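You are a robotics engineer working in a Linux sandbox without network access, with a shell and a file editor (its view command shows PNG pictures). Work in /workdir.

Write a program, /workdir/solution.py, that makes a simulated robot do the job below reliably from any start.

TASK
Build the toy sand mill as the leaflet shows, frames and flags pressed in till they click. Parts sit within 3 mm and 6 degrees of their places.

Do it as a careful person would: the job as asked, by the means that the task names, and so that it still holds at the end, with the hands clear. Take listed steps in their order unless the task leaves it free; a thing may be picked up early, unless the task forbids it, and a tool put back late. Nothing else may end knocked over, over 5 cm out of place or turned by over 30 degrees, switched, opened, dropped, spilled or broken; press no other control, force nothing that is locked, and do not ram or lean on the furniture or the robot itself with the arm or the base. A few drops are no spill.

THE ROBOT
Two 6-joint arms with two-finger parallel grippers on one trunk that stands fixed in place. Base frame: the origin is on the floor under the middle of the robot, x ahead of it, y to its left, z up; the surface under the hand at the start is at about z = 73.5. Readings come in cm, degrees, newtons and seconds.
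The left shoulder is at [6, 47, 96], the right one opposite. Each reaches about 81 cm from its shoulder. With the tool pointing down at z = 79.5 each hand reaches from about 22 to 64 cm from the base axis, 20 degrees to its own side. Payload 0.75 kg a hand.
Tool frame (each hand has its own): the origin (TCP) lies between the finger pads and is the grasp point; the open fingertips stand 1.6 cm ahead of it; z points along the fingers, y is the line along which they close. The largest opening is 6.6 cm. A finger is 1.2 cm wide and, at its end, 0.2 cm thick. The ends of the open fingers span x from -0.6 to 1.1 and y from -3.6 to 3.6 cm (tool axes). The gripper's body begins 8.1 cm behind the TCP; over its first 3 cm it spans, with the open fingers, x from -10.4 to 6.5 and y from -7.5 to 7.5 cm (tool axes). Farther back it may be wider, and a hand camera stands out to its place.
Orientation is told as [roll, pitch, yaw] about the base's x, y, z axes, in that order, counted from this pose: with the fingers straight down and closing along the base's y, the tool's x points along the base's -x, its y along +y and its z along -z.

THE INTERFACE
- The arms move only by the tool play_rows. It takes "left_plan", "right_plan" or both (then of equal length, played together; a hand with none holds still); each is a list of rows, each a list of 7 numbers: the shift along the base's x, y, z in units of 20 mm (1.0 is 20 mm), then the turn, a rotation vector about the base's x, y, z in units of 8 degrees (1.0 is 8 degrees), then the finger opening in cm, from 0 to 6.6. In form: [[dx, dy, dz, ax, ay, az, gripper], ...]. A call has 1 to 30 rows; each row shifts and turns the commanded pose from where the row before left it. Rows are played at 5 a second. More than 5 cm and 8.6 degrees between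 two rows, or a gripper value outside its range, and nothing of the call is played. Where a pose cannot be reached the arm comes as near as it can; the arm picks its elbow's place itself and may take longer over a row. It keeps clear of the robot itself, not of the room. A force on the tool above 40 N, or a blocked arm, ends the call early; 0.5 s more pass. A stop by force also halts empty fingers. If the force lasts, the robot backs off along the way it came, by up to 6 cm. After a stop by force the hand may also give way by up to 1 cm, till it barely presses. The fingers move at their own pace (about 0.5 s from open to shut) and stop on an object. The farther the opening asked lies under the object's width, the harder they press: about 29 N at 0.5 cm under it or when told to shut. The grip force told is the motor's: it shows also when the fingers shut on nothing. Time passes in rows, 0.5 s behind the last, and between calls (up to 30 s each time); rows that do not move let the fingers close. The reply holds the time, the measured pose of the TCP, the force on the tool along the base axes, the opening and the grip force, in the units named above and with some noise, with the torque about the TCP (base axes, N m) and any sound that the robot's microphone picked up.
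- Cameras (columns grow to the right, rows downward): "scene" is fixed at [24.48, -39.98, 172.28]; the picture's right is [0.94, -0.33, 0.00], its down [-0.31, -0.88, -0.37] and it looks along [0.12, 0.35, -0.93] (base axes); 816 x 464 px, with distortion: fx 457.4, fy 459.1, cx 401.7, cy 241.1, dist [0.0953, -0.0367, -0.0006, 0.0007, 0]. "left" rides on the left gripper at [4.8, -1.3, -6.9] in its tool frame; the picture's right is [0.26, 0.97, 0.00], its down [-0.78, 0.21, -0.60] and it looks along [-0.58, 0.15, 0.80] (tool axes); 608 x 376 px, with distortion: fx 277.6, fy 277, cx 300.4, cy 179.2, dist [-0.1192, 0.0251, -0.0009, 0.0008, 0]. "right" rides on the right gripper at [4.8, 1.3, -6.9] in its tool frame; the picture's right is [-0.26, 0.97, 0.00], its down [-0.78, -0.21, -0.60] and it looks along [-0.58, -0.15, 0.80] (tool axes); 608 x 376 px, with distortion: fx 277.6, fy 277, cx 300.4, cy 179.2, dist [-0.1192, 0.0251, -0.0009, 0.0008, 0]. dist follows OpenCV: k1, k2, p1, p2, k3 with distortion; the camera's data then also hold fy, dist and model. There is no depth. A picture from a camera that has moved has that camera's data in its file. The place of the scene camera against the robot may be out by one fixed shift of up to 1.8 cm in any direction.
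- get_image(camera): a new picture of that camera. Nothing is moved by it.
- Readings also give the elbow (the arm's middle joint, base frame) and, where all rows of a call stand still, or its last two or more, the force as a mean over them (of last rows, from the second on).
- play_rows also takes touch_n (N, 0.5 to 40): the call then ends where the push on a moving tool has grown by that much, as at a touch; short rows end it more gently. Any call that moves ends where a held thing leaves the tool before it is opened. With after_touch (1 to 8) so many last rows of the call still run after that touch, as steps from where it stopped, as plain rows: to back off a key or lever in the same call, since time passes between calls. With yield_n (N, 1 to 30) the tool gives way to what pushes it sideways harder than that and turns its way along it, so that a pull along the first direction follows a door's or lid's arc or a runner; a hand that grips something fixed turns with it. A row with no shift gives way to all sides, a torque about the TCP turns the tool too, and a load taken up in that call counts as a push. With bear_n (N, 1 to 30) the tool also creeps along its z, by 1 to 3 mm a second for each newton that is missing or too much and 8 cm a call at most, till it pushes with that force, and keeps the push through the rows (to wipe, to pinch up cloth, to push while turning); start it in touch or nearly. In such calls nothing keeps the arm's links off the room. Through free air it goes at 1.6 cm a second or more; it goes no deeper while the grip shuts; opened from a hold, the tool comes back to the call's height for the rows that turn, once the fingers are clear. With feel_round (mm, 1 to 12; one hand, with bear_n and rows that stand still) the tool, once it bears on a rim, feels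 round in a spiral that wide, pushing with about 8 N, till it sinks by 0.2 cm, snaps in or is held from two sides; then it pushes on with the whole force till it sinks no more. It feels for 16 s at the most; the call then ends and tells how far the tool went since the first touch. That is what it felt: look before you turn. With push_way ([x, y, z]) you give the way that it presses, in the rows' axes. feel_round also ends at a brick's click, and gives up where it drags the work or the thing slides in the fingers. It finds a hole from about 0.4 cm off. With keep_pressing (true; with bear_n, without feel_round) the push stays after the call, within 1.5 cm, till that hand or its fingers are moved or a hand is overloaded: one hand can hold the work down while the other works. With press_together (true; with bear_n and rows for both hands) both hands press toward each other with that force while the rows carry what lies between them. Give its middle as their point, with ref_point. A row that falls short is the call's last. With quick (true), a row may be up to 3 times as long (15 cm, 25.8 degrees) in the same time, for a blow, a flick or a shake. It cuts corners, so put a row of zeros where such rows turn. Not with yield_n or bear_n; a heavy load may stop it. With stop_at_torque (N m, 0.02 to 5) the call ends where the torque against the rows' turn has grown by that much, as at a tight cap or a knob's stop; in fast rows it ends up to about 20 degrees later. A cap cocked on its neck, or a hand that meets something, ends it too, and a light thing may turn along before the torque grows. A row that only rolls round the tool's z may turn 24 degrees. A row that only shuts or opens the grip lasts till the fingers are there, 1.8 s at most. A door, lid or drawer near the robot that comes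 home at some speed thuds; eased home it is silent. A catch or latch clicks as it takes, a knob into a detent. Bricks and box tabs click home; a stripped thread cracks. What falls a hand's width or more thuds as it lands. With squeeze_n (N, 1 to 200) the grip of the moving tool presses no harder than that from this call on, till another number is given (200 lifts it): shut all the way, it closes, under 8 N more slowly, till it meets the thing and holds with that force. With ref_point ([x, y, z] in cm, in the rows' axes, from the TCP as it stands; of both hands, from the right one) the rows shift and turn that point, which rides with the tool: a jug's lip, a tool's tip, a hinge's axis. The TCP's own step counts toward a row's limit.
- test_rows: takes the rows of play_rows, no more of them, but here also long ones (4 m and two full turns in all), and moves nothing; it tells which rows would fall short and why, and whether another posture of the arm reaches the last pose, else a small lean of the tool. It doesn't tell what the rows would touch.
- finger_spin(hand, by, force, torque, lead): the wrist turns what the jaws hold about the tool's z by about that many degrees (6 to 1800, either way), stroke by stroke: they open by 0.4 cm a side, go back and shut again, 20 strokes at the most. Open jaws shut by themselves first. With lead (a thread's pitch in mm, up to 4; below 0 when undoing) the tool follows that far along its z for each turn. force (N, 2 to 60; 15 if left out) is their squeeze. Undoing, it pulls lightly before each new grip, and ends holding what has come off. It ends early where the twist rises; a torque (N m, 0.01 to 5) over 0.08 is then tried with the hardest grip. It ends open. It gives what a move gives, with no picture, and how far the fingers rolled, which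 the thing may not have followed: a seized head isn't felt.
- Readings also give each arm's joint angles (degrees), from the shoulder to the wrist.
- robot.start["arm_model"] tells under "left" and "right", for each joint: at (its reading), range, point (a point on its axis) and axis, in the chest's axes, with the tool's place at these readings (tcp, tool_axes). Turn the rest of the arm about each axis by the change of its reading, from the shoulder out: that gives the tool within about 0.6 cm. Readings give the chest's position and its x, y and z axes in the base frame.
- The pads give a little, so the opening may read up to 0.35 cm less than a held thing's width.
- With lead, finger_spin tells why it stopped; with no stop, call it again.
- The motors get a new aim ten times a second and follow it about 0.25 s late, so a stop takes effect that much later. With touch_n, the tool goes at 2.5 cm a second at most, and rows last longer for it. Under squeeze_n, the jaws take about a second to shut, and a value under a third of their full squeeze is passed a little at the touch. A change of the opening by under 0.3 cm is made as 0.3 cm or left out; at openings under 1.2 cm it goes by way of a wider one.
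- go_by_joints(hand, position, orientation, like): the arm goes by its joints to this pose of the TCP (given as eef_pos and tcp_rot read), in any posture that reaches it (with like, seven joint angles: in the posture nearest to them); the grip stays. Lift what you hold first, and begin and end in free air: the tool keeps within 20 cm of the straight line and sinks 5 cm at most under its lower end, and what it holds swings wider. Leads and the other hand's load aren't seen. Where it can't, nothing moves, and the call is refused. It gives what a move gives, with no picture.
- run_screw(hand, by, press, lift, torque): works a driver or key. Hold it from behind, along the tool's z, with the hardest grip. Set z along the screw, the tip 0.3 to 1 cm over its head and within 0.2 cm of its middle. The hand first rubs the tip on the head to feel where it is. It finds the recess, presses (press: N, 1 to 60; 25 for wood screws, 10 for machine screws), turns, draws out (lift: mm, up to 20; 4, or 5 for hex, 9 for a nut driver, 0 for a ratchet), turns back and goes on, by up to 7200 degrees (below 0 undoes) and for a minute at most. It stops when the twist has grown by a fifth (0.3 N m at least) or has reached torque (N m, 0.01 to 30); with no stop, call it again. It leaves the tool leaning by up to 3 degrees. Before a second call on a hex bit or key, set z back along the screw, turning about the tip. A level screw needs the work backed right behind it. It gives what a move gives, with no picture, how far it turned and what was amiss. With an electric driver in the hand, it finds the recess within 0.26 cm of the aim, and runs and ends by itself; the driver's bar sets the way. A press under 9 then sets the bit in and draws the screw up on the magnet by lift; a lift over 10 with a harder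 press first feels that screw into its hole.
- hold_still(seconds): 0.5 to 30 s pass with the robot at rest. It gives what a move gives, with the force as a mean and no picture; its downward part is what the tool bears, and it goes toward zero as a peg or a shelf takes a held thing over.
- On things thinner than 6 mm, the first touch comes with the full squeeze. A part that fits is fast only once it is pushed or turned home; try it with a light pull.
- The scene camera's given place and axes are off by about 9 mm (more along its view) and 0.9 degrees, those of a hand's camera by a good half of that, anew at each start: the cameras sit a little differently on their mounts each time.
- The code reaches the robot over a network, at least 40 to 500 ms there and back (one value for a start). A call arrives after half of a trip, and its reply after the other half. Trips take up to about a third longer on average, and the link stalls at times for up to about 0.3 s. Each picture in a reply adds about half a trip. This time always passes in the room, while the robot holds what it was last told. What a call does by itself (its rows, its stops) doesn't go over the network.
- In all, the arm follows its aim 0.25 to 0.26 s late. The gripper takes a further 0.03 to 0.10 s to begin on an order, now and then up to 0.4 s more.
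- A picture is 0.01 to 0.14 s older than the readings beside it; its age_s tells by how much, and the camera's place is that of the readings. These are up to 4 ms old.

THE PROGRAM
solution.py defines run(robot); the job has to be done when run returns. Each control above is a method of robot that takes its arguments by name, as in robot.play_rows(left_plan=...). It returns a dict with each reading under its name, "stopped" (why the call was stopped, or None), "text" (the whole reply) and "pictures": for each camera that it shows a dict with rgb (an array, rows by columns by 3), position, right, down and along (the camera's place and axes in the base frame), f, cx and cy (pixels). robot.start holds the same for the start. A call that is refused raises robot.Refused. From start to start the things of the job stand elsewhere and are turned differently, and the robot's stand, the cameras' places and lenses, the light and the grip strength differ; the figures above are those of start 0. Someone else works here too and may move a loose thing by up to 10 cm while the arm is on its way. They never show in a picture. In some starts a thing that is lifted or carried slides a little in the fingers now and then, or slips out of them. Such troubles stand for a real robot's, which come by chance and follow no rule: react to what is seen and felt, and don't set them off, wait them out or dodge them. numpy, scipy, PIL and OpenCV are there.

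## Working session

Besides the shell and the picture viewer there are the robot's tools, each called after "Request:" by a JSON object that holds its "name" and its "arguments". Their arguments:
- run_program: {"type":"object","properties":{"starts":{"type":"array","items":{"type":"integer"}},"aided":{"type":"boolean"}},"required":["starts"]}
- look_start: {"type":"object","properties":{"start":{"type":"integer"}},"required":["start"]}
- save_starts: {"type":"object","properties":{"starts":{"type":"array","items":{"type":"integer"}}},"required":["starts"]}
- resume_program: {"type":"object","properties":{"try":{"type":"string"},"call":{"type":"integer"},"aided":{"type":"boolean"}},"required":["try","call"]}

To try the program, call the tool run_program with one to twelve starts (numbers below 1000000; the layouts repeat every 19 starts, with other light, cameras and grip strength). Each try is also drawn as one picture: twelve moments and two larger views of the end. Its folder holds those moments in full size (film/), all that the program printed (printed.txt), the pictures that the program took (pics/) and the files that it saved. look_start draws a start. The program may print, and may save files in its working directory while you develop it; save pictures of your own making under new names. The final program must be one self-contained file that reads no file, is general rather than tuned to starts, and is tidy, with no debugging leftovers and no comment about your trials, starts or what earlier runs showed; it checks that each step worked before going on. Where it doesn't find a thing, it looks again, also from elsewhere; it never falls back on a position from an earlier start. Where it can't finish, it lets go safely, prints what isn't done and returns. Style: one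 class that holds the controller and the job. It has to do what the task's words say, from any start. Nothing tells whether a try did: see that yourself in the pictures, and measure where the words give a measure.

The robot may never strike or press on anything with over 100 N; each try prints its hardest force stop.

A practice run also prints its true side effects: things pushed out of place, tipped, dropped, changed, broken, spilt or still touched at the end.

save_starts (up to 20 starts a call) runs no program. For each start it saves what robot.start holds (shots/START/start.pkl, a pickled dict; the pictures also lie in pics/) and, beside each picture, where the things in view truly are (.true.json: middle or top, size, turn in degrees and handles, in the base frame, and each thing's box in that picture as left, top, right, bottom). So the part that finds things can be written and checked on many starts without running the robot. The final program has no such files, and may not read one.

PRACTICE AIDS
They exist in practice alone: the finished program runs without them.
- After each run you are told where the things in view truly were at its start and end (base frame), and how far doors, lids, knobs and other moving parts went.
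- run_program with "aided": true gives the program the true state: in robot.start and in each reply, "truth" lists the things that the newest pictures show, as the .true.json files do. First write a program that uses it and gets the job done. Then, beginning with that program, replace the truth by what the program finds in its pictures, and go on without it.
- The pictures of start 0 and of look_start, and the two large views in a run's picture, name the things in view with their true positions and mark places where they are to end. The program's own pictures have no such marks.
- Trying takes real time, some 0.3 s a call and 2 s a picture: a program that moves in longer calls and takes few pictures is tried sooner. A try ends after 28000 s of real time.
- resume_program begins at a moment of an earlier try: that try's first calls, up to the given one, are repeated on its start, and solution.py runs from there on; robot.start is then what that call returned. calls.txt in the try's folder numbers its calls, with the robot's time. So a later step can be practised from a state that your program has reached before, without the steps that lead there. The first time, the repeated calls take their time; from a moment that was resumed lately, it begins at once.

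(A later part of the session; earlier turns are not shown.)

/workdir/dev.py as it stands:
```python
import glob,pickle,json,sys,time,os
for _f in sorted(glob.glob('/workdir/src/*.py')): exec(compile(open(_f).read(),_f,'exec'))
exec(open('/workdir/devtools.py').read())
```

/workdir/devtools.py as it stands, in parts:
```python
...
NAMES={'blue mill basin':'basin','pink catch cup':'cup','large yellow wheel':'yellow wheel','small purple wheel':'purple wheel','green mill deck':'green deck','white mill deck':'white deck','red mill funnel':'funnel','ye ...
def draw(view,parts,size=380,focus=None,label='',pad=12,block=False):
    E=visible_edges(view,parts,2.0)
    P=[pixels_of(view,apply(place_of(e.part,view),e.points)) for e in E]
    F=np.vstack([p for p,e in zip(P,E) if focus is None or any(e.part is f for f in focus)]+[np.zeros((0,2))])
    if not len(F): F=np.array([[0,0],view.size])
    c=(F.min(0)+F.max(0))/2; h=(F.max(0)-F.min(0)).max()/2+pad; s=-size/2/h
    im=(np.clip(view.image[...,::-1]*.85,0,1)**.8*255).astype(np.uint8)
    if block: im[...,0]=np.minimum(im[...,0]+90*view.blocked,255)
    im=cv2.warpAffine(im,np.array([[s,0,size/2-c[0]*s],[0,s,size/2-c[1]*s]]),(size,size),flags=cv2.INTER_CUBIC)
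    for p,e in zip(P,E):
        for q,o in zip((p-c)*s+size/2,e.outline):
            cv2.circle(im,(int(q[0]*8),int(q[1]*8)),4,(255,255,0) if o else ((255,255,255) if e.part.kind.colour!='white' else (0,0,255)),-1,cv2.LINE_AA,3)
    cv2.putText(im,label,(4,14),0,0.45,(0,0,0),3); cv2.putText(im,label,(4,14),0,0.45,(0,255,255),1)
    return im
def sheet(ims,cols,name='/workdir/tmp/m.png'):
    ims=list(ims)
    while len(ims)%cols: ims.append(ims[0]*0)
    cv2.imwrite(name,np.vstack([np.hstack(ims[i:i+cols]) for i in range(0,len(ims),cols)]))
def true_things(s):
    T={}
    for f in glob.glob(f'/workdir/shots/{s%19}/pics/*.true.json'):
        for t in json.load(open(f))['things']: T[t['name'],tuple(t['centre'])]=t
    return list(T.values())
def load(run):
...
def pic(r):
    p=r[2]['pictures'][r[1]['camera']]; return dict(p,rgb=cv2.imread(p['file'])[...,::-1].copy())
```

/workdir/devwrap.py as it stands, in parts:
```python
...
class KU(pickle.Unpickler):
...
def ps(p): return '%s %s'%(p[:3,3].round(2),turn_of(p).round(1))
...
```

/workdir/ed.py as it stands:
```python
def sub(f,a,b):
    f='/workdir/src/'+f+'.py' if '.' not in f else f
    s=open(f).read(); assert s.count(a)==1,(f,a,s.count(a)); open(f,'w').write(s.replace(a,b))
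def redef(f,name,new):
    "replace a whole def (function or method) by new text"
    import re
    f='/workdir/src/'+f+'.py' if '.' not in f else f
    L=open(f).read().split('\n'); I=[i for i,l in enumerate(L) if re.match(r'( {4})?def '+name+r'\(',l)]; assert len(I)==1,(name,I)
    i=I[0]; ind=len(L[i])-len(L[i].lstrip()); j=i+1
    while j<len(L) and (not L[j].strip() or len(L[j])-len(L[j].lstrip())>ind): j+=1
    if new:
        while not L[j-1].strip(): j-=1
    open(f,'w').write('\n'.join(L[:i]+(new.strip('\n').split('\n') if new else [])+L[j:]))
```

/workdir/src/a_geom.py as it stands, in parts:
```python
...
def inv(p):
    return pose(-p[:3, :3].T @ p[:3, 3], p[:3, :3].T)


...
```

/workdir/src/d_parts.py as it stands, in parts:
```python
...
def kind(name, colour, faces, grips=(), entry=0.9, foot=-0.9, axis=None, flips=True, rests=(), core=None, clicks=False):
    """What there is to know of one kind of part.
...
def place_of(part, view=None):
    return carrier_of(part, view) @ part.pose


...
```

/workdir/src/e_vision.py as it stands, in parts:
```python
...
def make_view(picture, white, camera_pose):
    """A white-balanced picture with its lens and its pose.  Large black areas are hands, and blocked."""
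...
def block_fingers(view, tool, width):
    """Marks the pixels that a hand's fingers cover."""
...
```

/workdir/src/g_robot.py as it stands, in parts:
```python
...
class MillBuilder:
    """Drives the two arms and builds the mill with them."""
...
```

```bash
cd /workdir; cat runs/010_start0/log.txt | cut -c1-220
```

```text
  travel [1 t2 cpu2] r [ 32. -38. 103.] yaw18 tilt-0 roll0 q [ 19. -16. 112.   0.  83.   1.] err 0.6 1.2
  travel [2 t4 cpu2] l [ 32.5  18.8 102.2] yaw0 tilt-5 roll0 q [45.  8. 86.  3. 88. 45.] err 0.5 0.5
  travel [4 t6 cpu2] l [35.9 10.8 99.1] yaw-60 tilt8 roll0 q [ 50.  17.  81.   2.  75. -11.] err 0.2 0.4
  travel [6 t8 cpu2] l [ 40.7  30.9 102.2] yaw-100 tilt-5 roll0 q [ 27.   6.  90.  -5.  86. -72.] err 0.3 0.2
  travel [8 t12 cpu2] l [ 29.6  36.3 103. ] yaw-10 tilt-10 roll0 q [ 23. -12. 109.   2.  92.  13.] err 0.4 0.7
  travel [10 t14 cpu2] l [ 42.1  23.8 101.1] yaw0 tilt-0 roll0 q [33. 14. 81.  0. 85. 33.] err 0.4 0.4
  travel [12 t17 cpu2] l [ 40.6  16.8 101.1] yaw70 tilt-0 roll0 q [ 41.  20.  71.  -0.  89. 111.] err 0.1 0.5
  travel [14 t20 cpu2] l [ 32.  38. 103.] yaw-18 tilt-0 roll0 q [ 19. -16. 112.   0.  83.   1.] err 0.6 1.1
  travel [15 t22 cpu2] r [ 33.2 -26.6 101.8] yaw0 tilt-5 roll0 q [35. -0. 99.  3. 86. 35.] err 0.4 0.7
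  travel [17 t25 cpu2] r [ 36.1 -18.1  98.9] yaw60 tilt8 roll0 q [ 42.   8.  95.   3.  70. -19.] err 0.2 0.4
  travel [19 t27 cpu2] r [ 40.4 -38.2 101.8] yaw100 tilt-5 roll0 q [ 17.  -0.  98.  -5.  83. -82.] err 0.3 0.2
  travel [21 t31 cpu2] r [ 30.2 -43.9 102.5] yaw10 tilt-10 roll0 q [  7. -15. 113.  -0.  92.  -2.] err 0.4 0.9
  travel [23 t33 cpu2] r [ 42.8 -31.6 100.8] yaw0 tilt-0 roll0 q [23.  9. 90.  0. 82. 22.] err 0.4 0.4
  travel [25 t36 cpu2] r [ 41.  -25.4 100.8] yaw-70 tilt-0 roll0 q [ 32.  11.  86.  -0.  84. 102.] err 0.1 0.4
  search cup ('m0.68 d0.73', array([42.68, 12.56, 74.16]), 5)
  search red frame ('m0.43 d0.25', array([52.96, 15.76, 79.49]), 0)
  search red frame ('m0.42 d0.24', array([53.03, 27.32, 79.21]), 0)
  search yellow wheel ('m0.66 d0.50', array([ 34.75, -27.55,  77.97]), 2)
  search green deck ('m0.82 d0.90', array([31.67, 24.1 , 75.04]), 1)
  search orange frame ('m0.65 d0.32', array([52.99,  9.87, 78.45]), 1)
  search orange frame ('m0.61 d0.31', array([52.92, 21.57, 78.36]), 0)
  search purple wheel ('m0.51 d0.27', array([ 44.31, -27.48,  77.24]), 7)
  search white deck ('m0.64 d0.70', array([43.85, 29.92, 75.11]), 2)
  search flag ('m0.67 d0.12', array([ 43.11, -44.38,  74.36]), 83)
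  search flag ('m0.67 d0.05', array([ 58.68, -35.79,  74.41]), 94)
  search funnel ('m0.51 d0.69', array([ 35.77, -39.3 ,  76.84]), 1)
  search sieve ('m0.90 d1.40', array([ 48.56, -40.3 ,  75.57]), 1)
BASIN [26 t36 cpu50] [array([-1.42, -0.41, -0.05,  3.3 ,  1.04, -2.13]), array([ 0.44,  0.12, -0.34, -0.49, -0.59,  5.09])]
 plan [26 t36 cpu50] basin [46.71 -6.94 74.3 ] right [43.  -5.9 75.8] yaw-16 tilt-0 roll0 w 5.2 direct
  travel [27 t69 cpu51] r [43.4 -6.8 83.9] yaw14 tilt-0 roll0 q [47. 47. 60.  0. 73. 32.] err 0.4 0.6
  fit#0 basin  s0.99 n223 [-0.01  0.07  0.05 -0.12 -0.04  0.02] | views [0.99]
  travel [29 t72 cpu51] r [42.9 -6.  80.5] yaw-16 tilt0 roll-0 q [48. 51. 59. -0. 70. 64.] err 0.3 0.3
  fit#1 basin  s0.99 n476 [-0.03  0.03 -0.01  0.06  0.1   0.07] | views [0.98 1.  ]
    nudge [-0.14 -0.02 -0.05 -0.28  0.21 -0.18]
    nudge [-0.04  0.05  0.07 -0.2   0.09 -0.19]
    nudge [ 0.1   0.18  0.16  0.23 -0.3  -0.1 ]
    nudge [-0.05 -0.06 -0.08 -0.11  0.07  0.  ]
  held w 5.19
  fit#2 basin held s1.00 n180 [-0.01  0.13 -0.07  0.01 -0.26  0.46] | views [1.]
  travel [39 t86 cpu51] r [37.9 -6.7 79.1] yaw135 tilt-0 roll0 q [ 52.  45.  74.  -0.  63. -83.] err 0.4 1.0
    nudge [ 0.17  0.23  0.07  0.92 -0.5  -0.34]
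    nudge [-0.07 -0.08  0.11 -0.03 -0.24  0.25]
    nudge [-0.03  0.1  -0.07  0.1  -0.08 -0.15]
    nudge [-0.15 -0.11 -0.14 -0.3   0.23  0.35]
   push [46 t94 cpu51] [-0.  -0.  -1.5] [-0.01 -0.02  0.15 -0.08  0.06 -0.  ] [0.0, -0.4, 5.2] w 5.19
   push [47 t95 cpu51] [0. 0. 0.] [-0.1  -0.1   0.05 -0.31  0.25  0.2 ] [-0.8, -1.5, -2.2] w 5.19
 placed [49 t99 cpu51] basin [0.21 0.31] [35.15 -4.03 73.71] [  0.3   0.2 135. ] TRUE [0.  0.  0.8] y0 t1 basin [46.4, -7.4, 76.2] -17.0
STEP 0 cup [49 t99 cpu51]
 plan [49 t99 cpu52] cup [42.68 12.56 74.16] left [42.7 12.6 76.1] yaw-30 tilt15 roll0 w 4.2 direct
  travel [50 t103 cpu52] l [40.  15.6 84.1] yaw-60 tilt-0 roll0 q [ 43.  30.  90.   0.  60. -18.] err 0.5 0.7
  fit#3 cup  s0.57 n46 [-0.32  0.35  0.38  4.21  2.73  0.6 ] | views [0.57]
  travel [52 t105 cpu52] l [42.6 12.6 81.3] yaw-30 tilt10 roll2 q [45. 34. 90. -6. 47. 19.] err 0.0 0.5
  fit#4 cup  s0.82 n170 [-0.25  0.08  0.7  -1.8   1.66 -0.04] | views [0.8  0.84]
    nudge [ 0.05  0.07 -0.13 -0.54  0.52  0.25]
    nudge [ 0.01  0.03 -0.06 -0.15  0.1   0.1 ]
    nudge [-0.01  0.08 -0.1   0.05  0.12  0.09]
  held w 3.98
  fit#5 cup held s0.88 n67 [-0.07 -0.06  0.02  0.34 -0.29 -1.02] | views [0.88]
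  !! [61 t118 cpu53] ["right hand out of reach, approached as far as the arm can: row 20 (row 20: the arm would meet the robot's body; short by 1.3 cm and 1.0 degrees)"]
  travel [61 t118 cpu53] r [24.7 -5.6 80.2] yaw15 tilt40 roll0 q [ 80.  27. 113. -65.  39. 117.] err 1.6 1.0
  travel [63 t125 cpu53] l [35.2 -4.1 79.7] yaw-86 tilt10 roll0 q [ 59.  53.  57.   5.  63. -29.] err 0.7 1.2
  fit#6 cup held s0.50 n62 [ 0.01  0.   -0.02 -0.11  0.17 -0.21] | base s0.99 [ 0.1  -0.3  -0.03  0.28 -0.18 -0.29] | views [0.85 0.84]
    nudge [-0.08  0.04 -0.01  0.28 -0.05 -0.17]
  fit#7 cup held s0.48 n59 [-0.01 -0.    0.01  0.16 -0.12  0.14] | base s1.00 [-0.01  0.01 -0.01  0.12 -0.01  0.01] | views [0.88 0.85]
    nudge [-0.15 -0.02 -0.03  0.42  0.01 -0.03]
    nudge [-0.08 -0.12 -0.14  0.14 -0.11  0.09]
    nudge [-0.02 -0.01  0.07  0.12 -0.01  0.07]
   push [74 t134 cpu53] [-0.  -0.  -1.5] [ 0.   -0.    0.01  0.   -0.    0.  ] [0.4, 0.6, 6.0] w 3.98
   push [75 t135 cpu53] [0. 0. 0.] [-0.01  0.02 -0.    0.   -0.    0.  ] [2.5, -2.6, 0.2] w 3.98
  fit#8 cup  s0.70 n87 [ 0.05 -0.07  0.04  0.2   0.3   0.53] | base s0.99 [ 0.01  0.   -0.02 -0.06  0.07  0.05] | views [0.88 0.92]
 placed [79 t140 cpu54] cup [0.12 0.47] [ 0.05 -0.09  0.45] [  0.5  -0.5 165.9] TRUE [ 0.07 -0.07  1.3 ] y0 t0 basin [35.1, -4.3, 74.3] 134.0
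STEP 1 red frame [79 t140 cpu54]
 plan [79 t140 cpu54] red frame [52.96 15.76 79.49] left [53.  15.7 82.9] yaw-90 tilt20 roll0 w 4.4 direct
  travel [80 t144 cpu54] l [50.3 18.8 89.4] yaw-60 tilt-0 roll0 q [ 32.  39.  64.  -0.  78. -27.] err 0.4 0.8
  fit#9 red frame  s0.39 n49 [ 0.65 -0.5  -0.54 -1.85 -3.45  2.66] | views [0.39]
  travel [82 t146 cpu54] l [52.8 15.5 86.9] yaw-87 tilt22 roll3 q [ 28.  39.  72.  20.  57. -69.] err 0.4 0.7
  fit#10 red frame  s0.63 n213 [-0.8   0.47  0.6   1.52  3.75 -2.25] | views [0.41 0.78]
    nudge [ 0.13 -0.05 -0.15  0.75  1.38 -0.24]
    nudge [-0.11 -0.06 -0.02  0.32  0.99 -0.61]
    nudge [ 0.05  0.02 -0.25  0.27  0.44  0.08]
    nudge [ 0.09 -0.09  0.11 -0.14  0.03 -0.39]
    nudge [ 0.04  0.05 -0.15 -0.02  0.15  0.31]
  held w 4.29
  fit#11 red frame held s0.70 n117 [-0.06  0.05 -0.07 -0.15  0.33  0.57] | views [0.7]
  travel [93 t159 cpu55] r [ 33.3 -19.   85.2] yaw75 tilt30 roll0 q [ 37.   8. 128.  43.  28. -73.] err 1.0 1.7
  travel [94 t165 cpu55] l [38.3 -7.4 85.8] yaw-45 tilt20 roll-0 q [61. 52. 49. -6. 59. 18.] err 0.4 0.6
  fit#12 red frame held s0.75 n218 [ 0.02 -0.   -0.02  0.07  0.07  0.05] | base s0.99 [-0.02  0.01 -0.04 -0.24  0.14 -0.19] | views [0.91 0.81]
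    nudge [ 0.06 -0.1   0.26 -0.4  -0.1   0.41]
    nudge [ 0.18 -0.1   0.22 -0.42 -0.51  0.25]
    nudge [-0.02  0.16  0.04  0.14 -0.08  0.25]
    nudge [ 0.13 -0.22  0.25 -0.57 -0.39 -0.04]
    nudge [-0.15  0.19 -0.23  0.14  0.05  0.04]
  fit#13 red frame held s0.66 n188 [-0.03 -0.    0.   -0.06 -0.31 -0.24] | base s1.00 [-0.    0.01  0.01 -0.04  0.07  0.14] | views [0.87 0.77]
    nudge [ 0.15 -0.05  0.   -0.03 -0.16  0.03]
    nudge [-0.06  0.06 -0.08  0.26  0.14  0.09]
    nudge [ 0.06 -0.16 -0.01 -0.22 -0.09  0.15]
    nudge [-0.04 -0.01 -0.06  0.1  -0.01 -0.29]
   push [110 t179 cpu55] [-0. -0. -3.] [ 0.03 -0.03  0.12 -0.21 -0.09 -0.12] [3.6, -5.6, 9.3] w 4.29
  !! [111 t180 cpu55] ['heard: snap']
   push [111 t180 cpu55] [-0. -0. -8.] [-0.02  0.05  0.03 -0.08 -0.08 -0.27] [5.7, -11.3, 13.5] w 4.29
   push [112 t181 cpu55] [ -0.  -0. -13.] [-0.05  0.07  0.03  0.06 -0.07 -0.24] [3.5, -4.7, 18.2] w 4.29
   push [113 t182 cpu56] [ -0.  -0. -18.] [-0.05  0.09  0.03 -0.01 -0.15 -0.23] [6.7, -13.2, 26.5] w 4.29
   push [114 t184 cpu56] [ -0.  -0. -23.] [-0.13  0.19 -0.06  0.2   0.07 -0.14] [2.8, -6.8, 28.5] w 4.29
   push [115 t185 cpu56] [ -0.  -0. -28.] [-0.38  0.5  -0.66  0.9   0.5  -0.16] [0.1, 0.7, 31.7] w 4.29
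   push [116 t186 cpu56] [0. 0. 0.] [-0.04  0.07  0.03  0.27  0.02 -0.04] [-4.5, 9.8, -1.6] w 4.29
  fit#14 red frame  s0.61 n165 [-0.48  0.14  0.63 -0.07  0.25  0.01] | base s0.97 [-0.05  0.28 -0.06 -0.17 -0.09 -0.27] | views [0.79 0.78]
 placed [120 t191 cpu56] red frame [0.05 0.4 ] [-4.24  0.02  1.6 ] [-0.2  0.   0.3] TRUE [ 10.01 -34.55   6.1 ] y136 t0 [-4.17 -0.    5.6 ] y-180 t0 basin [35.1, -4.0, 74.3] 134.0
STEP 2 red frame [120 t191 cpu56]
 plan [120 t191 cpu56] red frame [53.03 27.32 79.21] left [53.1 27.  82.5] yaw-90 tilt-0 roll-0 w 4.4 direct
  travel [121 t195 cpu56] l [50.4 30.3 89.2] yaw-60 tilt-0 roll0 q [ 20.  28.  82.   0.  70. -39.] err 0.3 0.5
  fit#15 red frame  s0.67 n89 [-0.3   0.14  0.28  0.27  0.13  0.36] | views [0.67]
  travel [123 t197 cpu56] l [52.2 27.3 87.4] yaw-89 tilt-0 roll-1 q [ 23.  35.  74.  -0.  72. -67.] err 0.1 1.0
  fit#16 red frame  s0.72 n222 [ 0.01  0.07  0.12  0.02 -0.35 -0.21] | views [0.68 0.75]
    nudge [-0.08  0.12 -0.03 -0.13 -0.31  0.11]
    nudge [ 0.02  0.02  0.04 -0.19 -0.39 -0.06]
    nudge [ 0.04 -0.04 -0.06  0.1  -0.35  0.08]
  held w 4.29
  fit#17 red frame held s0.70 n86 [-0.06 -0.05 -0.07  0.56 -0.06  0.36] | views [0.7]
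  travel [132 t207 cpu57] r [ 30.5 -15.1  82.8] yaw90 tilt40 roll0 q [  38.   15.  130.   73.   31. -115.] err 0.8 2.0
  travel [133 t213 cpu57] l [32.4 -1.1 85.5] yaw-45 tilt-0 roll-0 q [61. 46. 57.  0. 76. 16.] err 0.3 0.7
  fit#18 red frame held s0.55 n109 [-0.02 -0.03 -0.01  0.15 -0.05 -0.85] | base s0.98 [-0.05  0.01  0.02  0.31 -0.1   0.18] | views [0.86 0.71]
    nudge [-0.1  -0.2   0.15  0.09 -0.2  -0.  ]
    nudge [ 0.16 -0.14  0.09 -0.14 -0.14  0.01]
    nudge [ 0.06  0.06 -0.1   0.06  0.07  0.02]
  fit#19 red frame held s0.50 n101 [ 0.01 -0.01 -0.    0.07  0.02  0.06] | base s0.98 [-0.02 -0.    0.03 -0.02  0.08  0.  ] | views [0.84 0.7 ]
    nudge [-0.05  0.2   0.1   0.49  0.24  0.  ]
    nudge [ 0.13 -0.14  0.01 -0.28 -0.13  0.13]
    nudge [ 0.07  0.06  0.01  0.13  0.02 -0.09]
    nudge [-0.   -0.12 -0.01 -0.12  0.02  0.42]
    nudge [ 0.02  0.05 -0.09  0.06 -0.06 -0.27]
   push [148 t226 cpu58] [-0. -0. -3.] [ 0.01  0.02  0.12 -0.14 -0.01  0.01] [-2.9, 5.5, 7.2] w 4.29
  !! [149 t227 cpu58] ['heard: snap']
   push [149 t227 cpu58] [-0. -0. -8.] [ 0.01  0.09 -0.01 -0.07  0.06  0.02] [1.8, -3.0, 15.1] w 4.29
   push [150 t229 cpu58] [ -0.  -0. -13.] [ 0.    0.1  -0.01 -0.21 -0.09  0.04] [4.0, -5.3, 19.4] w 4.29
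   push [151 t230 cpu58] [ -0.  -0. -18.] [-0.01  0.12 -0.06 -0.21  0.05  0.03] [2.3, -2.8, 25.0] w 4.29
   push [152 t231 cpu58] [ -0.  -0. -23.] [-0.09  0.18 -0.3  -0.21  0.05 -0.04] [2.1, -3.1, 25.8] w 4.29
   push [153 t233 cpu58] [ -0.  -0. -28.] [-0.36  0.55 -1.31  0.92  0.62 -0.13] [4.7, -10.0, 24.6] w 4.29
   push [154 t234 cpu58] [0. 0. 0.] [-0.01  0.03 -0.02  0.14  0.   -0.01] [-0.7, -1.4, -0.2] w 4.29
  fit#20 red frame  s0.38 n73 [-0.44  0.07  0.69  0.02  0.12  0.17] | base s0.97 [-0.03  0.14 -0.01 -0.12  0.04 -0.11] | views [0.84 0.65]
 placed [158 t238 cpu58] red frame [0.64 0.54] [4.18 0.03 0.96] [ 0.1 -0.4  0.4] TRUE [ 4.24 -0.07  5.6 ] y-180 t0 [-4.17 -0.    5.6 ] y-180 t0 basin [35.0, -3.9, 74.3] 134.0
Traceback (most recent call last):
  File "solution.py", line 1685, in run
    try: b.build()
         ~~~~~~~^^
  File "solution.py", line 1558, in build
    self.do_step(*step)
    ~~~~~~~~~~~~^^^^^^^
  File "solution.py", line 1679, in do_step
    s.save('step%d'%s.k); log('STEP',s.k,a[0].name,s.at()); super().do_step(*a); s.k+=1
                                                            ~~~~~~~~~~~~~~~^^^^
  File "solution.py", line 1551, in do_step
    self.bring(part, [self.site(its_kind, seat, self.basin, supports, side) for side in sides])
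    ~~~~~~~~~~^^^^^^^^^^^^^^^^^^^^^^^^^^^^^^^^^^^^^^^^^^^^^^^^^^^^^^^^^^^^^^^^^^^^^^^^^^^^^^^^^
  File "solution.py", line 1527, in bring
    self.place(arm, part, site)
    ~~~~~~~~~~^^^^^^^^^^^^^^^^^
  File "solution.py", line 1671, in place
    try: return super().place(arm,part,site)
                ~~~~~~~~~~~~~^^^^^^^^^^^^^^^
  File "solution.py", line 1497, in place
    raise RuntimeError(f"the {its_kind.name} sits {10 * shift:.0f} mm and {rotation:.0f} degrees off its place")
RuntimeError: the red frame sits 6 mm and 1 degrees off its place

END [158 t238 cpu58]
```

View /workdir/runs/010_start0/film.png

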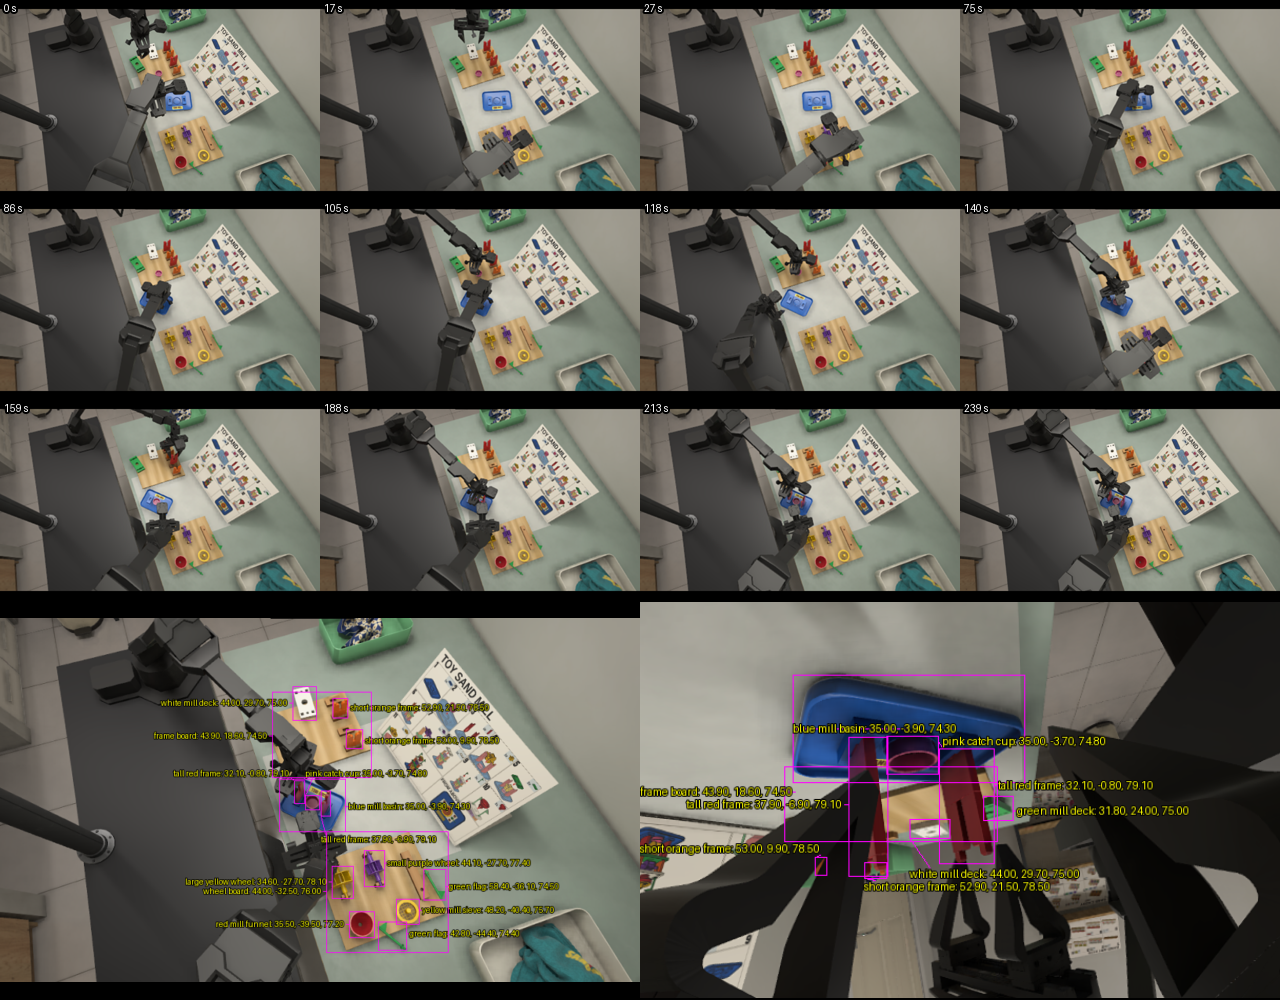

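```bash
cd /workdir && grep -v '^  travel.*cpu[23]\]' runs/010_start4/log.txt | cut -c1-220 | grep -v '^    [^n]' | grep -v '^  File'; echo; grep -v '^  travel.*cpu[23]\]' runs/010_start10/log.txt | cut -c1-220| grep -v '^    [^n]' | grep -v '^  File'
```

```text
  search cup ('m0.54 d0.15', array([45.8 , 10.96, 75.54]), 60)
  search red frame ('m0.45 d0.41', array([53.81, 27.97, 79.52]), 0)
  search red frame ('m0.45 d0.35', array([53.71, 16.26, 79.48]), 1)
  search yellow wheel ('m0.65 d0.43', array([ 36.78, -28.46,  77.83]), 6)
  search green deck ('m0.79 d0.91', array([36.26, 25.7 , 75.02]), 1)
  search orange frame ('m0.66 d0.35', array([53.81, 10.28, 78.49]), 0)
  search orange frame ('m0.61 d0.28', array([53.77, 22.03, 78.4 ]), 0)
  search purple wheel ('m0.47 d0.22', array([ 46.48, -28.75,  77.3 ]), 11)
  search white deck ('m0.52 d0.75', array([47.43, 34.93, 74.69]), 5)
  search flag ('m0.67 d0.13', array([ 56.5 , -38.88,  78.86]), 0)
  search flag ('m0.58 d0.06', array([ 64.05, -34.75,  73.61]), 89)
  search funnel ('m0.75 d-0.08', array([ 37.26, -40.49,  79.72]), 171)
  search sieve ('m0.91 d1.35', array([ 49.28, -41.94,  75.61]), 0)
BASIN [26 t33 cpu47] [array([ 0.59,  0.66, -1.16, -3.49,  0.12, -0.71]), array([ 1.68,  0.78, -1.2 , -3.15, -2.06, -2.99])]
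 plan [26 t33 cpu48] basin [53.33 -5.36 74.3 ] right [51.5 -9.  75.9] yaw63 tilt10 roll0 w 5.2 direct
  travel [27 t67 cpu48] r [48.9 -7.  82.6] yaw33 tilt12 roll0 q [44. 48. 62. -2. 59. 11.] err 0.3 0.4
  fit#0 basin  s1.00 n228 [-0.01  0.1   0.06  0.16  0.16  0.21] | views [1.]
  travel [29 t68 cpu48] r [51.3 -9.  80.3] yaw64 tilt10 roll0 q [ 38.  53.  56.   5.  63. -27.] err 0.6 0.8
  fit#1 basin  s1.00 n483 [-0.07  0.05 -0.05 -0.11  0.01  0.01] | views [1. 1.]
    nudge [-0.09  0.15  0.05  0.08 -0.19 -0.03]
    nudge [-0.08 -0.01  0.08 -0.08 -0.02  0.01]
    nudge [-0.12 -0.09  0.01 -0.26  0.08  0.06]
    nudge [ 0.14  0.1   0.09  0.38 -0.41 -0.02]
    nudge [-0.01 -0.01  0.03  0.16 -0.17  0.09]
  held w 5.16
  fit#2 basin held s0.67 n118 [ 0.06 -0.07 -0.02 -0.13 -0.23  0.02] | views [0.67]
  travel [40 t81 cpu48] r [40.3 -6.8 79.1] yaw135 tilt10 roll-0 q [ 46.  47.  70.  11.  64. -94.] err 0.4 1.0
    nudge [ 0.03 -0.01  0.01  0.23 -0.24 -0.05]
    nudge [ 0.01 -0.02 -0.06  0.03 -0.16 -0.15]
    nudge [-0.14  0.01 -0.17  0.1   0.18  0.08]
   push [46 t87 cpu48] [-0.  -0.  -1.5] [-0.   -0.01 -0.04  0.27 -0.15 -0.04] [5.7, 4.2, 4.8] w 5.16
   push [47 t88 cpu48] [0. 0. 0.] [-0.07 -0.06 -0.01 -0.32  0.23 -0.14] [-3.2, -1.3, -1.3] w 5.16
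 placed [49 t92 cpu48] basin [0.26 0.63] [37.5  -4.25 73.43] [ -0.    0.6 134.6] TRUE [ 0.  -0.   0.8] y0 t1 basin [52.2, -6.0, 76.1] 63.0
STEP 0 cup [49 t92 cpu48]
 plan [49 t92 cpu49] cup [45.8  10.96 75.54] left [45.5 12.4 76.4] yaw93 tilt-39 roll-13 w 4.2 direct
  travel [51 t100 cpu49] l [44.9  7.3 85.4] yaw63 tilt-0 roll0 q [ 46.  48.  56.  -0.  77. 109.] err 0.9 0.8
  fit#3 cup  s0.47 n33 [  0.15  -0.37  -0.61 -13.81  -0.74  -5.38] | views [0.47]
  travel [53 t102 cpu49] l [46.4 13.  80.6] yaw91 tilt-54 roll-12 q [ 26.  38. 103.  89.  40.  37.] err 0.5 1.9
  fit#4 cup  s0.51 n91 [ -0.14  -0.61   0.59 -10.16  -1.3   -6.75] | views [0.61 0.44]
    nudge [-0.85 -1.2  -0.77 -5.19  0.09 -2.78]
    nudge [-1.31 -1.22 -1.22 -1.56 -1.   -2.65]
  !! [57 t107 cpu49] ['stops so far: 1, the hardest at 40 N', 'stopped in row 4 (left hand): the force on the tool passed its limit at 40 N (the readings are from after the stop); the commanded pose is now the measured o
Traceback (most recent call last):
RuntimeError: the left arm stopped: stopped in row 4 (left hand): the force on the tool passed its limit at 40 N (the readings are from after the stop); the commanded pose is now the measured one

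END [57 t107 cpu49]

  search cup ('m0.63 d0.78', array([39.79, 27.59, 74.66]), 2)
  search red frame ('m0.50 d0.34', array([47.77, 36.46, 79.49]), 1)
  search red frame ('m0.32 d0.22', array([47.37, 24.78, 79.63]), 1)
  search yellow wheel ('m0.68 d0.66', array([ 29.83, -18.19,  77.93]), 5)
  search green deck ('m0.78 d0.99', array([31.73, 42.54, 74.7 ]), 7)
  search orange frame ('m0.69 d0.34', array([47.17, 18.88, 78.55]), 1)
  search orange frame ('m0.78 d0.35', array([47.54, 30.52, 78.37]), 0)
  search purple wheel ('m0.48 d0.43', array([ 39.5 , -18.34,  77.23]), 5)
  search white deck ('m0.54 d0.07', array([48.11, 45.18, 74.12]), 11)
  search flag ('m0.80 d0.17', array([ 54.17, -29.58,  74.25]), 83)
  search flag ('m0.52 d0.09', array([ 34.41, -27.43,  74.8 ]), 93)
  search funnel ('m0.63 d0.54', array([ 37.28, -33.23,  76.45]), 1)
  search sieve ('m0.84 d1.29', array([ 47.44, -39.71,  74.67]), 0)
BASIN [26 t34 cpu45] [array([-0.52, -0.  , -0.74,  3.52, -0.61, -0.89]), array([ 0.28,  0.41, -0.71, -3.12,  1.71,  0.97])]
 plan [26 t34 cpu46] basin [41.4   4.79 74.3 ] left [37.7  3.5 75.8] yaw19 tilt-0 roll0 w 5.2 direct
  travel [27 t67 cpu46] l [37.6  4.8 84.2] yaw-11 tilt-0 roll0 q [54. 42. 70.  0. 69. 42.] err 1.1 0.6
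  fit#0 basin  s1.00 n245 [0.04 0.03 0.03 0.14 0.07 0.11] | views [1.]
  travel [29 t69 cpu46] l [37.8  3.6 80.5] yaw19 tilt-0 roll0 q [54. 47. 65. -0. 67. 73.] err 0.2 0.3
  fit#1 basin  s0.99 n476 [-0.02  0.04  0.03 -0.03  0.01 -0.03] | views [1.   0.98]
    nudge [-0.03 -0.11  0.11 -0.26  0.02 -0.08]
    nudge [-0.15  0.16 -0.17  0.41  0.5  -0.04]
    nudge [ 0.11 -0.08  0.09 -0.3   0.07 -0.  ]
    nudge [ 0.14 -0.02  0.1   0.03 -0.23  0.11]
    nudge [ 0.05 -0.06  0.04 -0.22 -0.11  0.21]
  held w 5.17
  fit#2 basin held s0.99 n166 [-0.03  0.06 -0.01 -0.03 -0.26  0.4 ] | views [0.99]
  travel [40 t82 cpu47] l [32.2  2.2 79. ] yaw-45 tilt-0 roll0 q [60. 46. 72.  0. 63. 15.] err 0.5 0.7
    nudge [-0.05 -0.13 -0.08  0.12 -0.22 -0.05]
    nudge [-0.02 -0.12  0.05 -0.04 -0.22 -0.17]
    nudge [-0.   -0.13 -0.   -0.1  -0.27  0.02]
   push [46 t88 cpu47] [-0.  -0.  -1.5] [ 0.03 -0.01  0.14  0.01 -0.14  0.11] [-0.5, -0.4, 6.2] w 5.17
   push [47 t89 cpu47] [0. 0. 0.] [-0.02  0.04 -0.    0.2   0.07 -0.21] [-1.2, 1.8, -1.4] w 5.17
 placed [49 t93 cpu47] basin [0.16 0.17] [35.08 -0.48 73.64] [ -0.1  -0.  -45.1] TRUE [0.  0.  0.8] y0 t2 basin [41.0, 5.8, 76.1] 19.0
STEP 0 cup [49 t93 cpu47]
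 plan [49 t93 cpu48] cup [39.79 27.59 74.66] left [40.1 27.4 76.3] yaw-30 tilt-1 roll2 w 4.2 direct
  travel [50 t96 cpu48] l [36.  26.9 84.5] yaw-0 tilt-0 roll0 q [ 34.  14. 115.  -0.  51.  34.] err 0.8 0.9
  fit#3 cup  s0.37 n29 [-0.21 -0.18  0.43 -1.8  -0.55  1.41] | views [0.37]
  travel [52 t98 cpu48] l [39.8 27.5 81.4] yaw-30 tilt-0 roll1 q [ 30.  22. 110.  -1.  48.   1.] err 0.2 0.2
  fit#4 cup  s0.86 n165 [-0.03 -0.04  0.15 -0.4   0.12  0.51] | views [0.78 0.92]
    nudge [ 0.24 -0.05 -0.16 -0.35 -0.35  0.21]
    nudge [ 0.08  0.03 -0.09 -0.07 -0.06 -0.01]
    nudge [ 0.03  0.06 -0.05  0.04  0.11  0.  ]
    nudge [-0.07 -0.03  0.06 -0.01  0.14 -0.05]
  held w 3.93
  fit#5 cup held s0.96 n72 [-0.04  0.09 -0.   -0.52  0.07 -0.15] | views [0.96]
  !! [62 t111 cpu48] ["right hand out of reach, approached as far as the arm can: row 13 (row 13: the arm would meet the robot's body; short by 3.8 cm and 8.0 degrees)"]
  travel [62 t111 cpu48] r [24.6 -2.1 79.7] yaw15 tilt40 roll0 q [ 78.  32. 103. -56.  45. 112.] err 3.6 7.6
  travel [64 t119 cpu49] l [35.2 -0.8 79.1] yaw-61 tilt0 roll-1 q [58. 54. 57.  1. 70. -3.] err 0.5 0.4
  fit#6 cup held s0.66 n65 [ 0.   -0.01 -0.02  0.28 -0.12 -0.7 ] | base s0.99 [-0.02 -0.08 -0.01  0.2   0.22 -0.09] | views [1.   0.86]
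    nudge [ 0.02 -0.25  0.12  0.03  0.01 -0.01]
    nudge [ 0.07 -0.1   0.13  0.06  0.13 -0.  ]
  fit#7 cup held s0.64 n63 [-0.    0.    0.   -0.04 -0.07 -0.58] | base s0.99 [ 0.01 -0.   -0.02  0.01 -0.06  0.04] | views [1.   0.85]
    nudge [-0.    0.07  0.11  0.11  0.13 -0.01]
    nudge [ 0.01  0.22 -0.09  0.57 -0.06  0.07]
    nudge [ 0.02 -0.14  0.07 -0.23 -0.04  0.2 ]
    nudge [ 0.01  0.06  0.02  0.29  0.01 -0.33]
   push [77 t129 cpu49] [-0.  -0.  -1.5] [ 0.04 -0.    0.51 -0.   -0.01 -0.09] [-2.7, 7.1, 9.0] w 3.91
   push [78 t130 cpu49] [0. 0. 0.] [-0.03  0.13 -0.04  0.35  0.2  -0.02] [-0.2, 0.5, -1.0] w 3.91
  fit#8 cup  s1.00 n95 [-0.33  0.08 -0.38  0.65  0.62 -0.07] | base s0.98 [-0.01 -0.06 -0.01  0.04  0.08  0.04] | views [1.   0.98]
 placed [82 t134 cpu49] cup [0.14 0.38] [ 0.12 -0.02  0.48] [ 0.1 -0.4 16.7] TRUE [0.14 0.   1.3 ] y-1 t0 basin [34.9, 0.0, 74.3] -45.0
STEP 1 red frame [82 t134 cpu49]
 plan [82 t134 cpu50] red frame [47.77 36.46 79.49] left [47.7 36.2 82.8] yaw-92 tilt9 roll0 w 4.4 direct
  travel [83 t139 cpu50] l [45.3 39.4 89.4] yaw-62 tilt-0 roll0 q [ 11.  15. 102.   0.  63. -51.] err 0.7 0.4
  fit#9 red frame  s0.71 n95 [-0.06  0.03 -0.05 -0.13  0.9   0.32] | views [0.71]
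  travel [85 t141 cpu50] l [46.8 36.1 87.3] yaw-91 tilt10 roll-1 q [ 11.  20. 100.  11.  60. -86.] err 0.2 0.4
  fit#10 red frame  s0.74 n235 [ 0.03 -0.01  0.1   0.2  -0.44  0.05] | views [0.73 0.75]
    nudge [ 0.09 -0.04  0.03 -0.06 -0.41  0.03]
    nudge [ 0.15 -0.13 -0.06 -0.18 -0.3  -0.26]
    nudge [ 0.05  0.03 -0.1  -0.03 -0.37  0.2 ]
  held w 4.28
  fit#11 red frame held s0.73 n105 [ 0.05  0.   -0.19  0.25 -0.49  0.38] | views [0.73]
  travel [94 t152 cpu50] r [ 29.4 -14.5  89.5] yaw60 tilt20 roll0 q [ 51.   5. 117.  -2.  39.  -1.] err 3.1 7.7
  travel [96 t161 cpu51] l [38.4 -4.  85.4] yaw-45 tilt9 roll-0 q [58. 54. 44. -2. 73. 14.] err 0.5 0.5
  fit#12 red frame held s0.43 n98 [ 0.06  0.02  0.04 -0.31  0.72 -0.62] | base s0.98 [ 0.04 -0.02 -0.   -0.   -0.02 -0.16] | views [0.81 0.67]
    nudge [-0.13 -0.17  0.06 -0.86 -0.32  0.19]
    nudge [-0.04 -0.06  0.33 -0.51 -0.38  0.18]
    nudge [ 0.13 -0.25  0.61 -0.75 -0.76 -0.41]
    nudge [-0.1   0.02  0.05 -0.22  0.04  0.23]
  fit#13 red frame held s0.40 n92 [ 0.03  0.    0.   -0.06  0.27 -0.11] | base s0.99 [-0.03 -0.02  0.01  0.08  0.03  0.03] | views [0.78 0.67]
    nudge [-0.01  0.1  -0.43 -0.1  -0.24 -0.1 ]
    nudge [-0.1  -0.04 -0.15 -0.52 -0.09  0.01]
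    nudge [ 0.05  0.05 -0.1  -0.38 -0.38 -0.03]
   push [110 t171 cpu51] [-0. -0. -3.] [ 0.09 -0.05  0.82 -0.28 -0.28  0.13] [4.7, -7.5, 15.2] w 4.28
   push [111 t173 cpu51] [-0. -0. -8.] [ 0.11 -0.01  0.82 -0.49 -0.49  0.27] [5.2, -7.7, 21.2] w 4.28
   push [112 t174 cpu51] [ -0.  -0. -13.] [ 0.16  0.05  0.8  -0.42 -0.42  0.27] [3.9, -5.6, 24.2] w 4.28
   push [113 t175 cpu51] [ -0.  -0. -18.] [ 0.04  0.4   0.46  0.23 -0.07  0.4 ] [-3.7, 8.0, 26.6] w 4.3
   push [114 t176 cpu51] [ -0.  -0. -23.] [-0.25  0.67 -0.22  1.08  0.63  0.4 ] [-2.2, 4.6, 28.4] w 4.37
   push [115 t178 cpu51] [ -0.  -0. -28.] [-0.6   0.78 -0.63  1.73  0.99  0.42] [-4.5, 7.3, 33.3] w 4.3
   push [116 t179 cpu51] [0. 0. 0.] [-0.05 -0.05 -0.04 -0.01  0.13 -0.22] [0.6, -1.6, 1.0] w 4.3
  fit#14 red frame  s0.00 n0 [0. 0. 0. 0. 0. 0.] | base s0.99 [ 0.    0.01 -0.02  0.06  0.14  0.03] | views [0.65 0.47]
 placed [120 t183 cpu52] red frame [0.95 1.19] [ 3.46 -0.11  0.94] [  -1.8    0.1 -179.7] TRUE [-3.61  1.48  2.3 ] y149 t98 [-9.48 26.45  6.1 ] y-46 t0 basin [34.9, 0.0, 74.3] -45.0
Traceback (most recent call last):
RuntimeError: the red frame sits 9 mm and 1 degrees off its place

END [120 t183 cpu52]
```

```bash
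cd /workdir && cat > tmp/vf.py <<'E'
import sys; sys.path.insert(0,'/workdir')
from dev import *
exec(open('/workdir/devwrap.py').read())
class Run:
    def __init__(s,run):
        s.d=glob.glob(f'/workdir/runs/{run}')[0]; s.R=load(s.d); s.G=[r for r in s.R if r[0]=='get_image']; s.off=[]; s.f=open(s.d+'/fits.pkl','rb')
        try:
            while True: o=s.f.tell(); KU(s.f).load(); s.off.append(o)
        except Exception: pass
    def view(s,l):
        v=make_view(pic(s.G[l.pic]),l.arm.white,l.first)
        for h,w in l.widths.items(): block_fingers(v,l.first@inv(l.arm.mount) if h==l.arm.hand else l.tools[h],w)
        vars(v).update(vars(l)); return v
    def fit(s,k):
        s.f.seek(s.off[k]); n,L,parts,a=KU(s.f).load(); return [s.view(l) for l in L],parts,a
    def state(s,tag):
        b=MillBuilder.__new__(MillBuilder); vars(b).update(KU(open(f'{s.d}/state_{tag}.pkl','rb')).load()); return b
if __name__=='__main__':
    ims=[]; size=int(os.environ.get('S',400)); cols=int(os.environ.get('C',4))
    for a in sys.argv[1:]:
        if '_' in a: r=Run(a); continue
        V,P,A=r.fit(int(a.strip('br')))
        if 'b' not in a: fit(V,P,*A); print(a,P[-1].kind.name,'%.2f'%P[-1].score,ps(place_of(P[-1],V[-1])))
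        for v in V: ims.append(draw(v,P,size,None if os.environ.get('ALL') else [P[-1]],a+v.arm.hand[0],int(os.environ.get('PAD',15)),raw='r' in a))
    sheet(ims,min(cols,len(ims)))
E
python - <<'E'
from ed import *
sub('devtools.py','pad=12,block=False)','pad=12,block=False,raw=False)')
sub('devtools.py','    for p,e in zip(P,E):\n        for q','    for p,e in zip(P,[] if raw else E):\n        for q')
E
python tmp/vf.py 010_start10 11 13 13r 010_start0 11 13
```

```text
11 red frame 0.73 [47.5  36.24 78.18] [ 1.   0.4 88. ]
13 red frame 0.40 [38.08 -3.72 76.96] [  0.7  -0.6 134.5]
13r red frame 0.40 [38.08 -3.72 76.96] [  0.7  -0.6 134.5]
11 red frame 0.70 [52.93 15.7  77.68] [ 0.8  0.  90.4]
13 red frame 0.66 [38.35 -7.49 77.26] [ -0.2   0.4 134.8]
```

View /workdir/tmp/m.png

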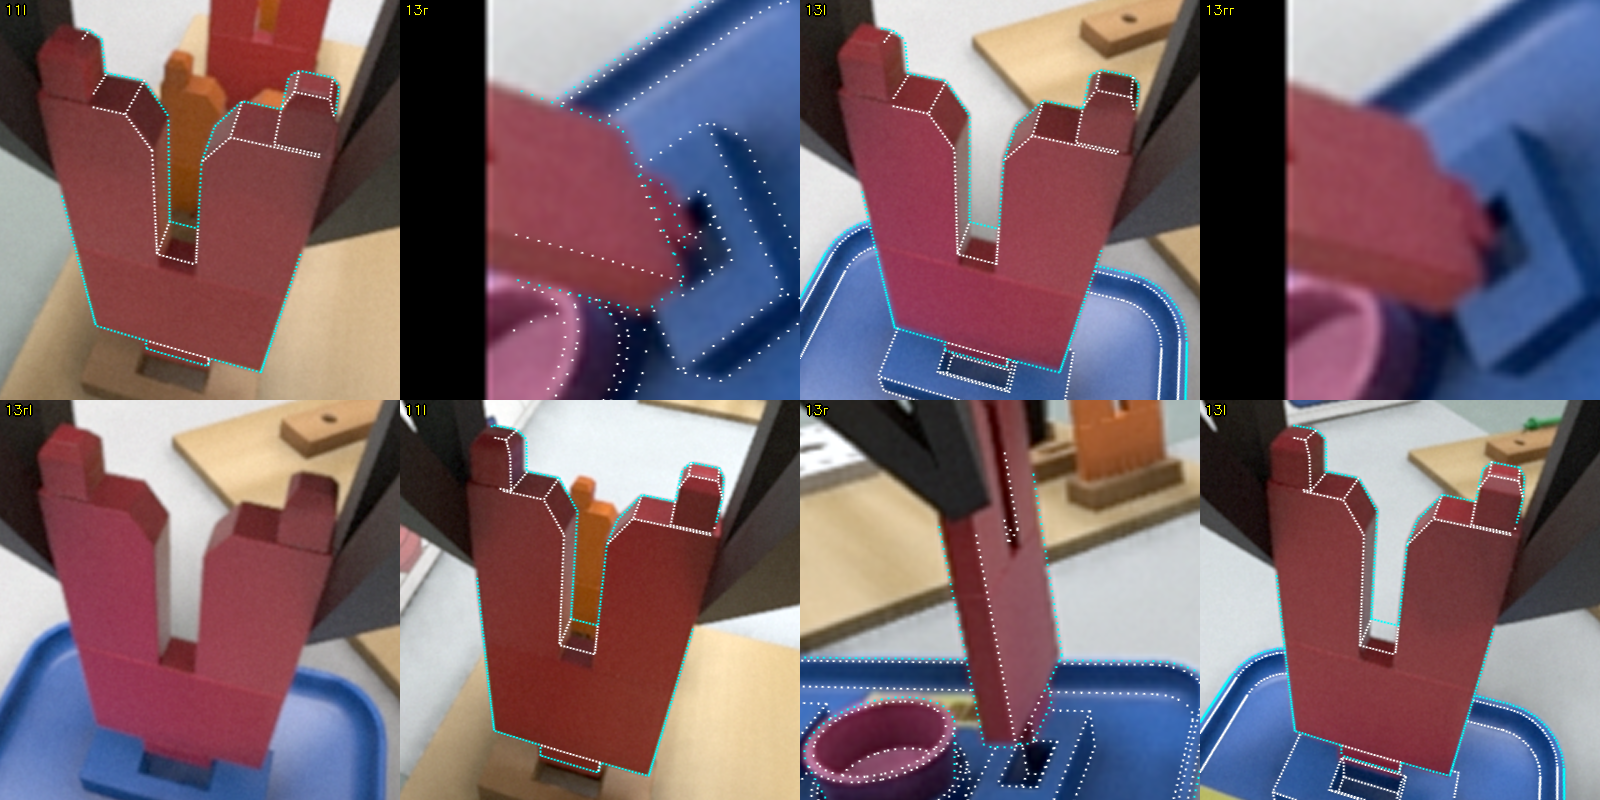

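```bash
cd /workdir && python tmp/vf.py 010_start0 10 16 17 14 010_start10 10 ; python - <<'E'
import sys; sys.path.insert(0,'/workdir')
from dev import *
import collections
S=collections.defaultdict(set)
for s in range(19):
    for t in true_things(s): S[t['name']].add(tuple(t.get('size',())))
for k,v in S.items(): print(k,v)
print(true_things(0)[0])
E
```

```text
10 red frame 0.63 [52.97 15.6  75.71] [ 0.1  0.2 90.8]
16 red frame 0.72 [52.87 27.38 75.78] [ 0.5 -0.1 90.6]
17 red frame 0.70 [52.73 27.51 78.13] [ 1.5  0.8 90.4]
14 red frame 0.61 [38.12 -7.05 75.16] [  0.2   0.1 134.7]
10 red frame 0.74 [47.71 36.17 75.7 ] [ 0.6 -0.4 88.7]
blue mill basin {(17.0, 12.0, 1.6)}
pink catch cup {(4.2, 4.2, 1.8)}
large yellow wheel {(9.8, 6.0, 6.0)}
green mill deck {(11.2, 5.2, 1.2)}
small purple wheel {(9.8, 4.6, 4.6)}
white mill deck {(11.2, 5.2, 1.2)}
red mill funnel {(5.8, 5.8, 5.1)}
yellow mill sieve {(5.8, 5.8, 2.7)}
tall red frame {(0.8, 4.4, 9.8)}
short orange frame {(0.8, 4.4, 7.6)}
green flag {(3.2, 1.3, 8.5)}
frame board {(23.0, 28.0, 2.1)}
wheel board {(23.0, 28.0, 5.1)}
{'name': 'blue mill basin', 'centre': [46.7, -7.2, 74.3], 'size': [17.0, 12.0, 1.6], 'yaw': -16.0, 'tilt': 0, 'foot_top_z': [73.5, 75.1], 'box': [110, 40, 212, 114]}
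```

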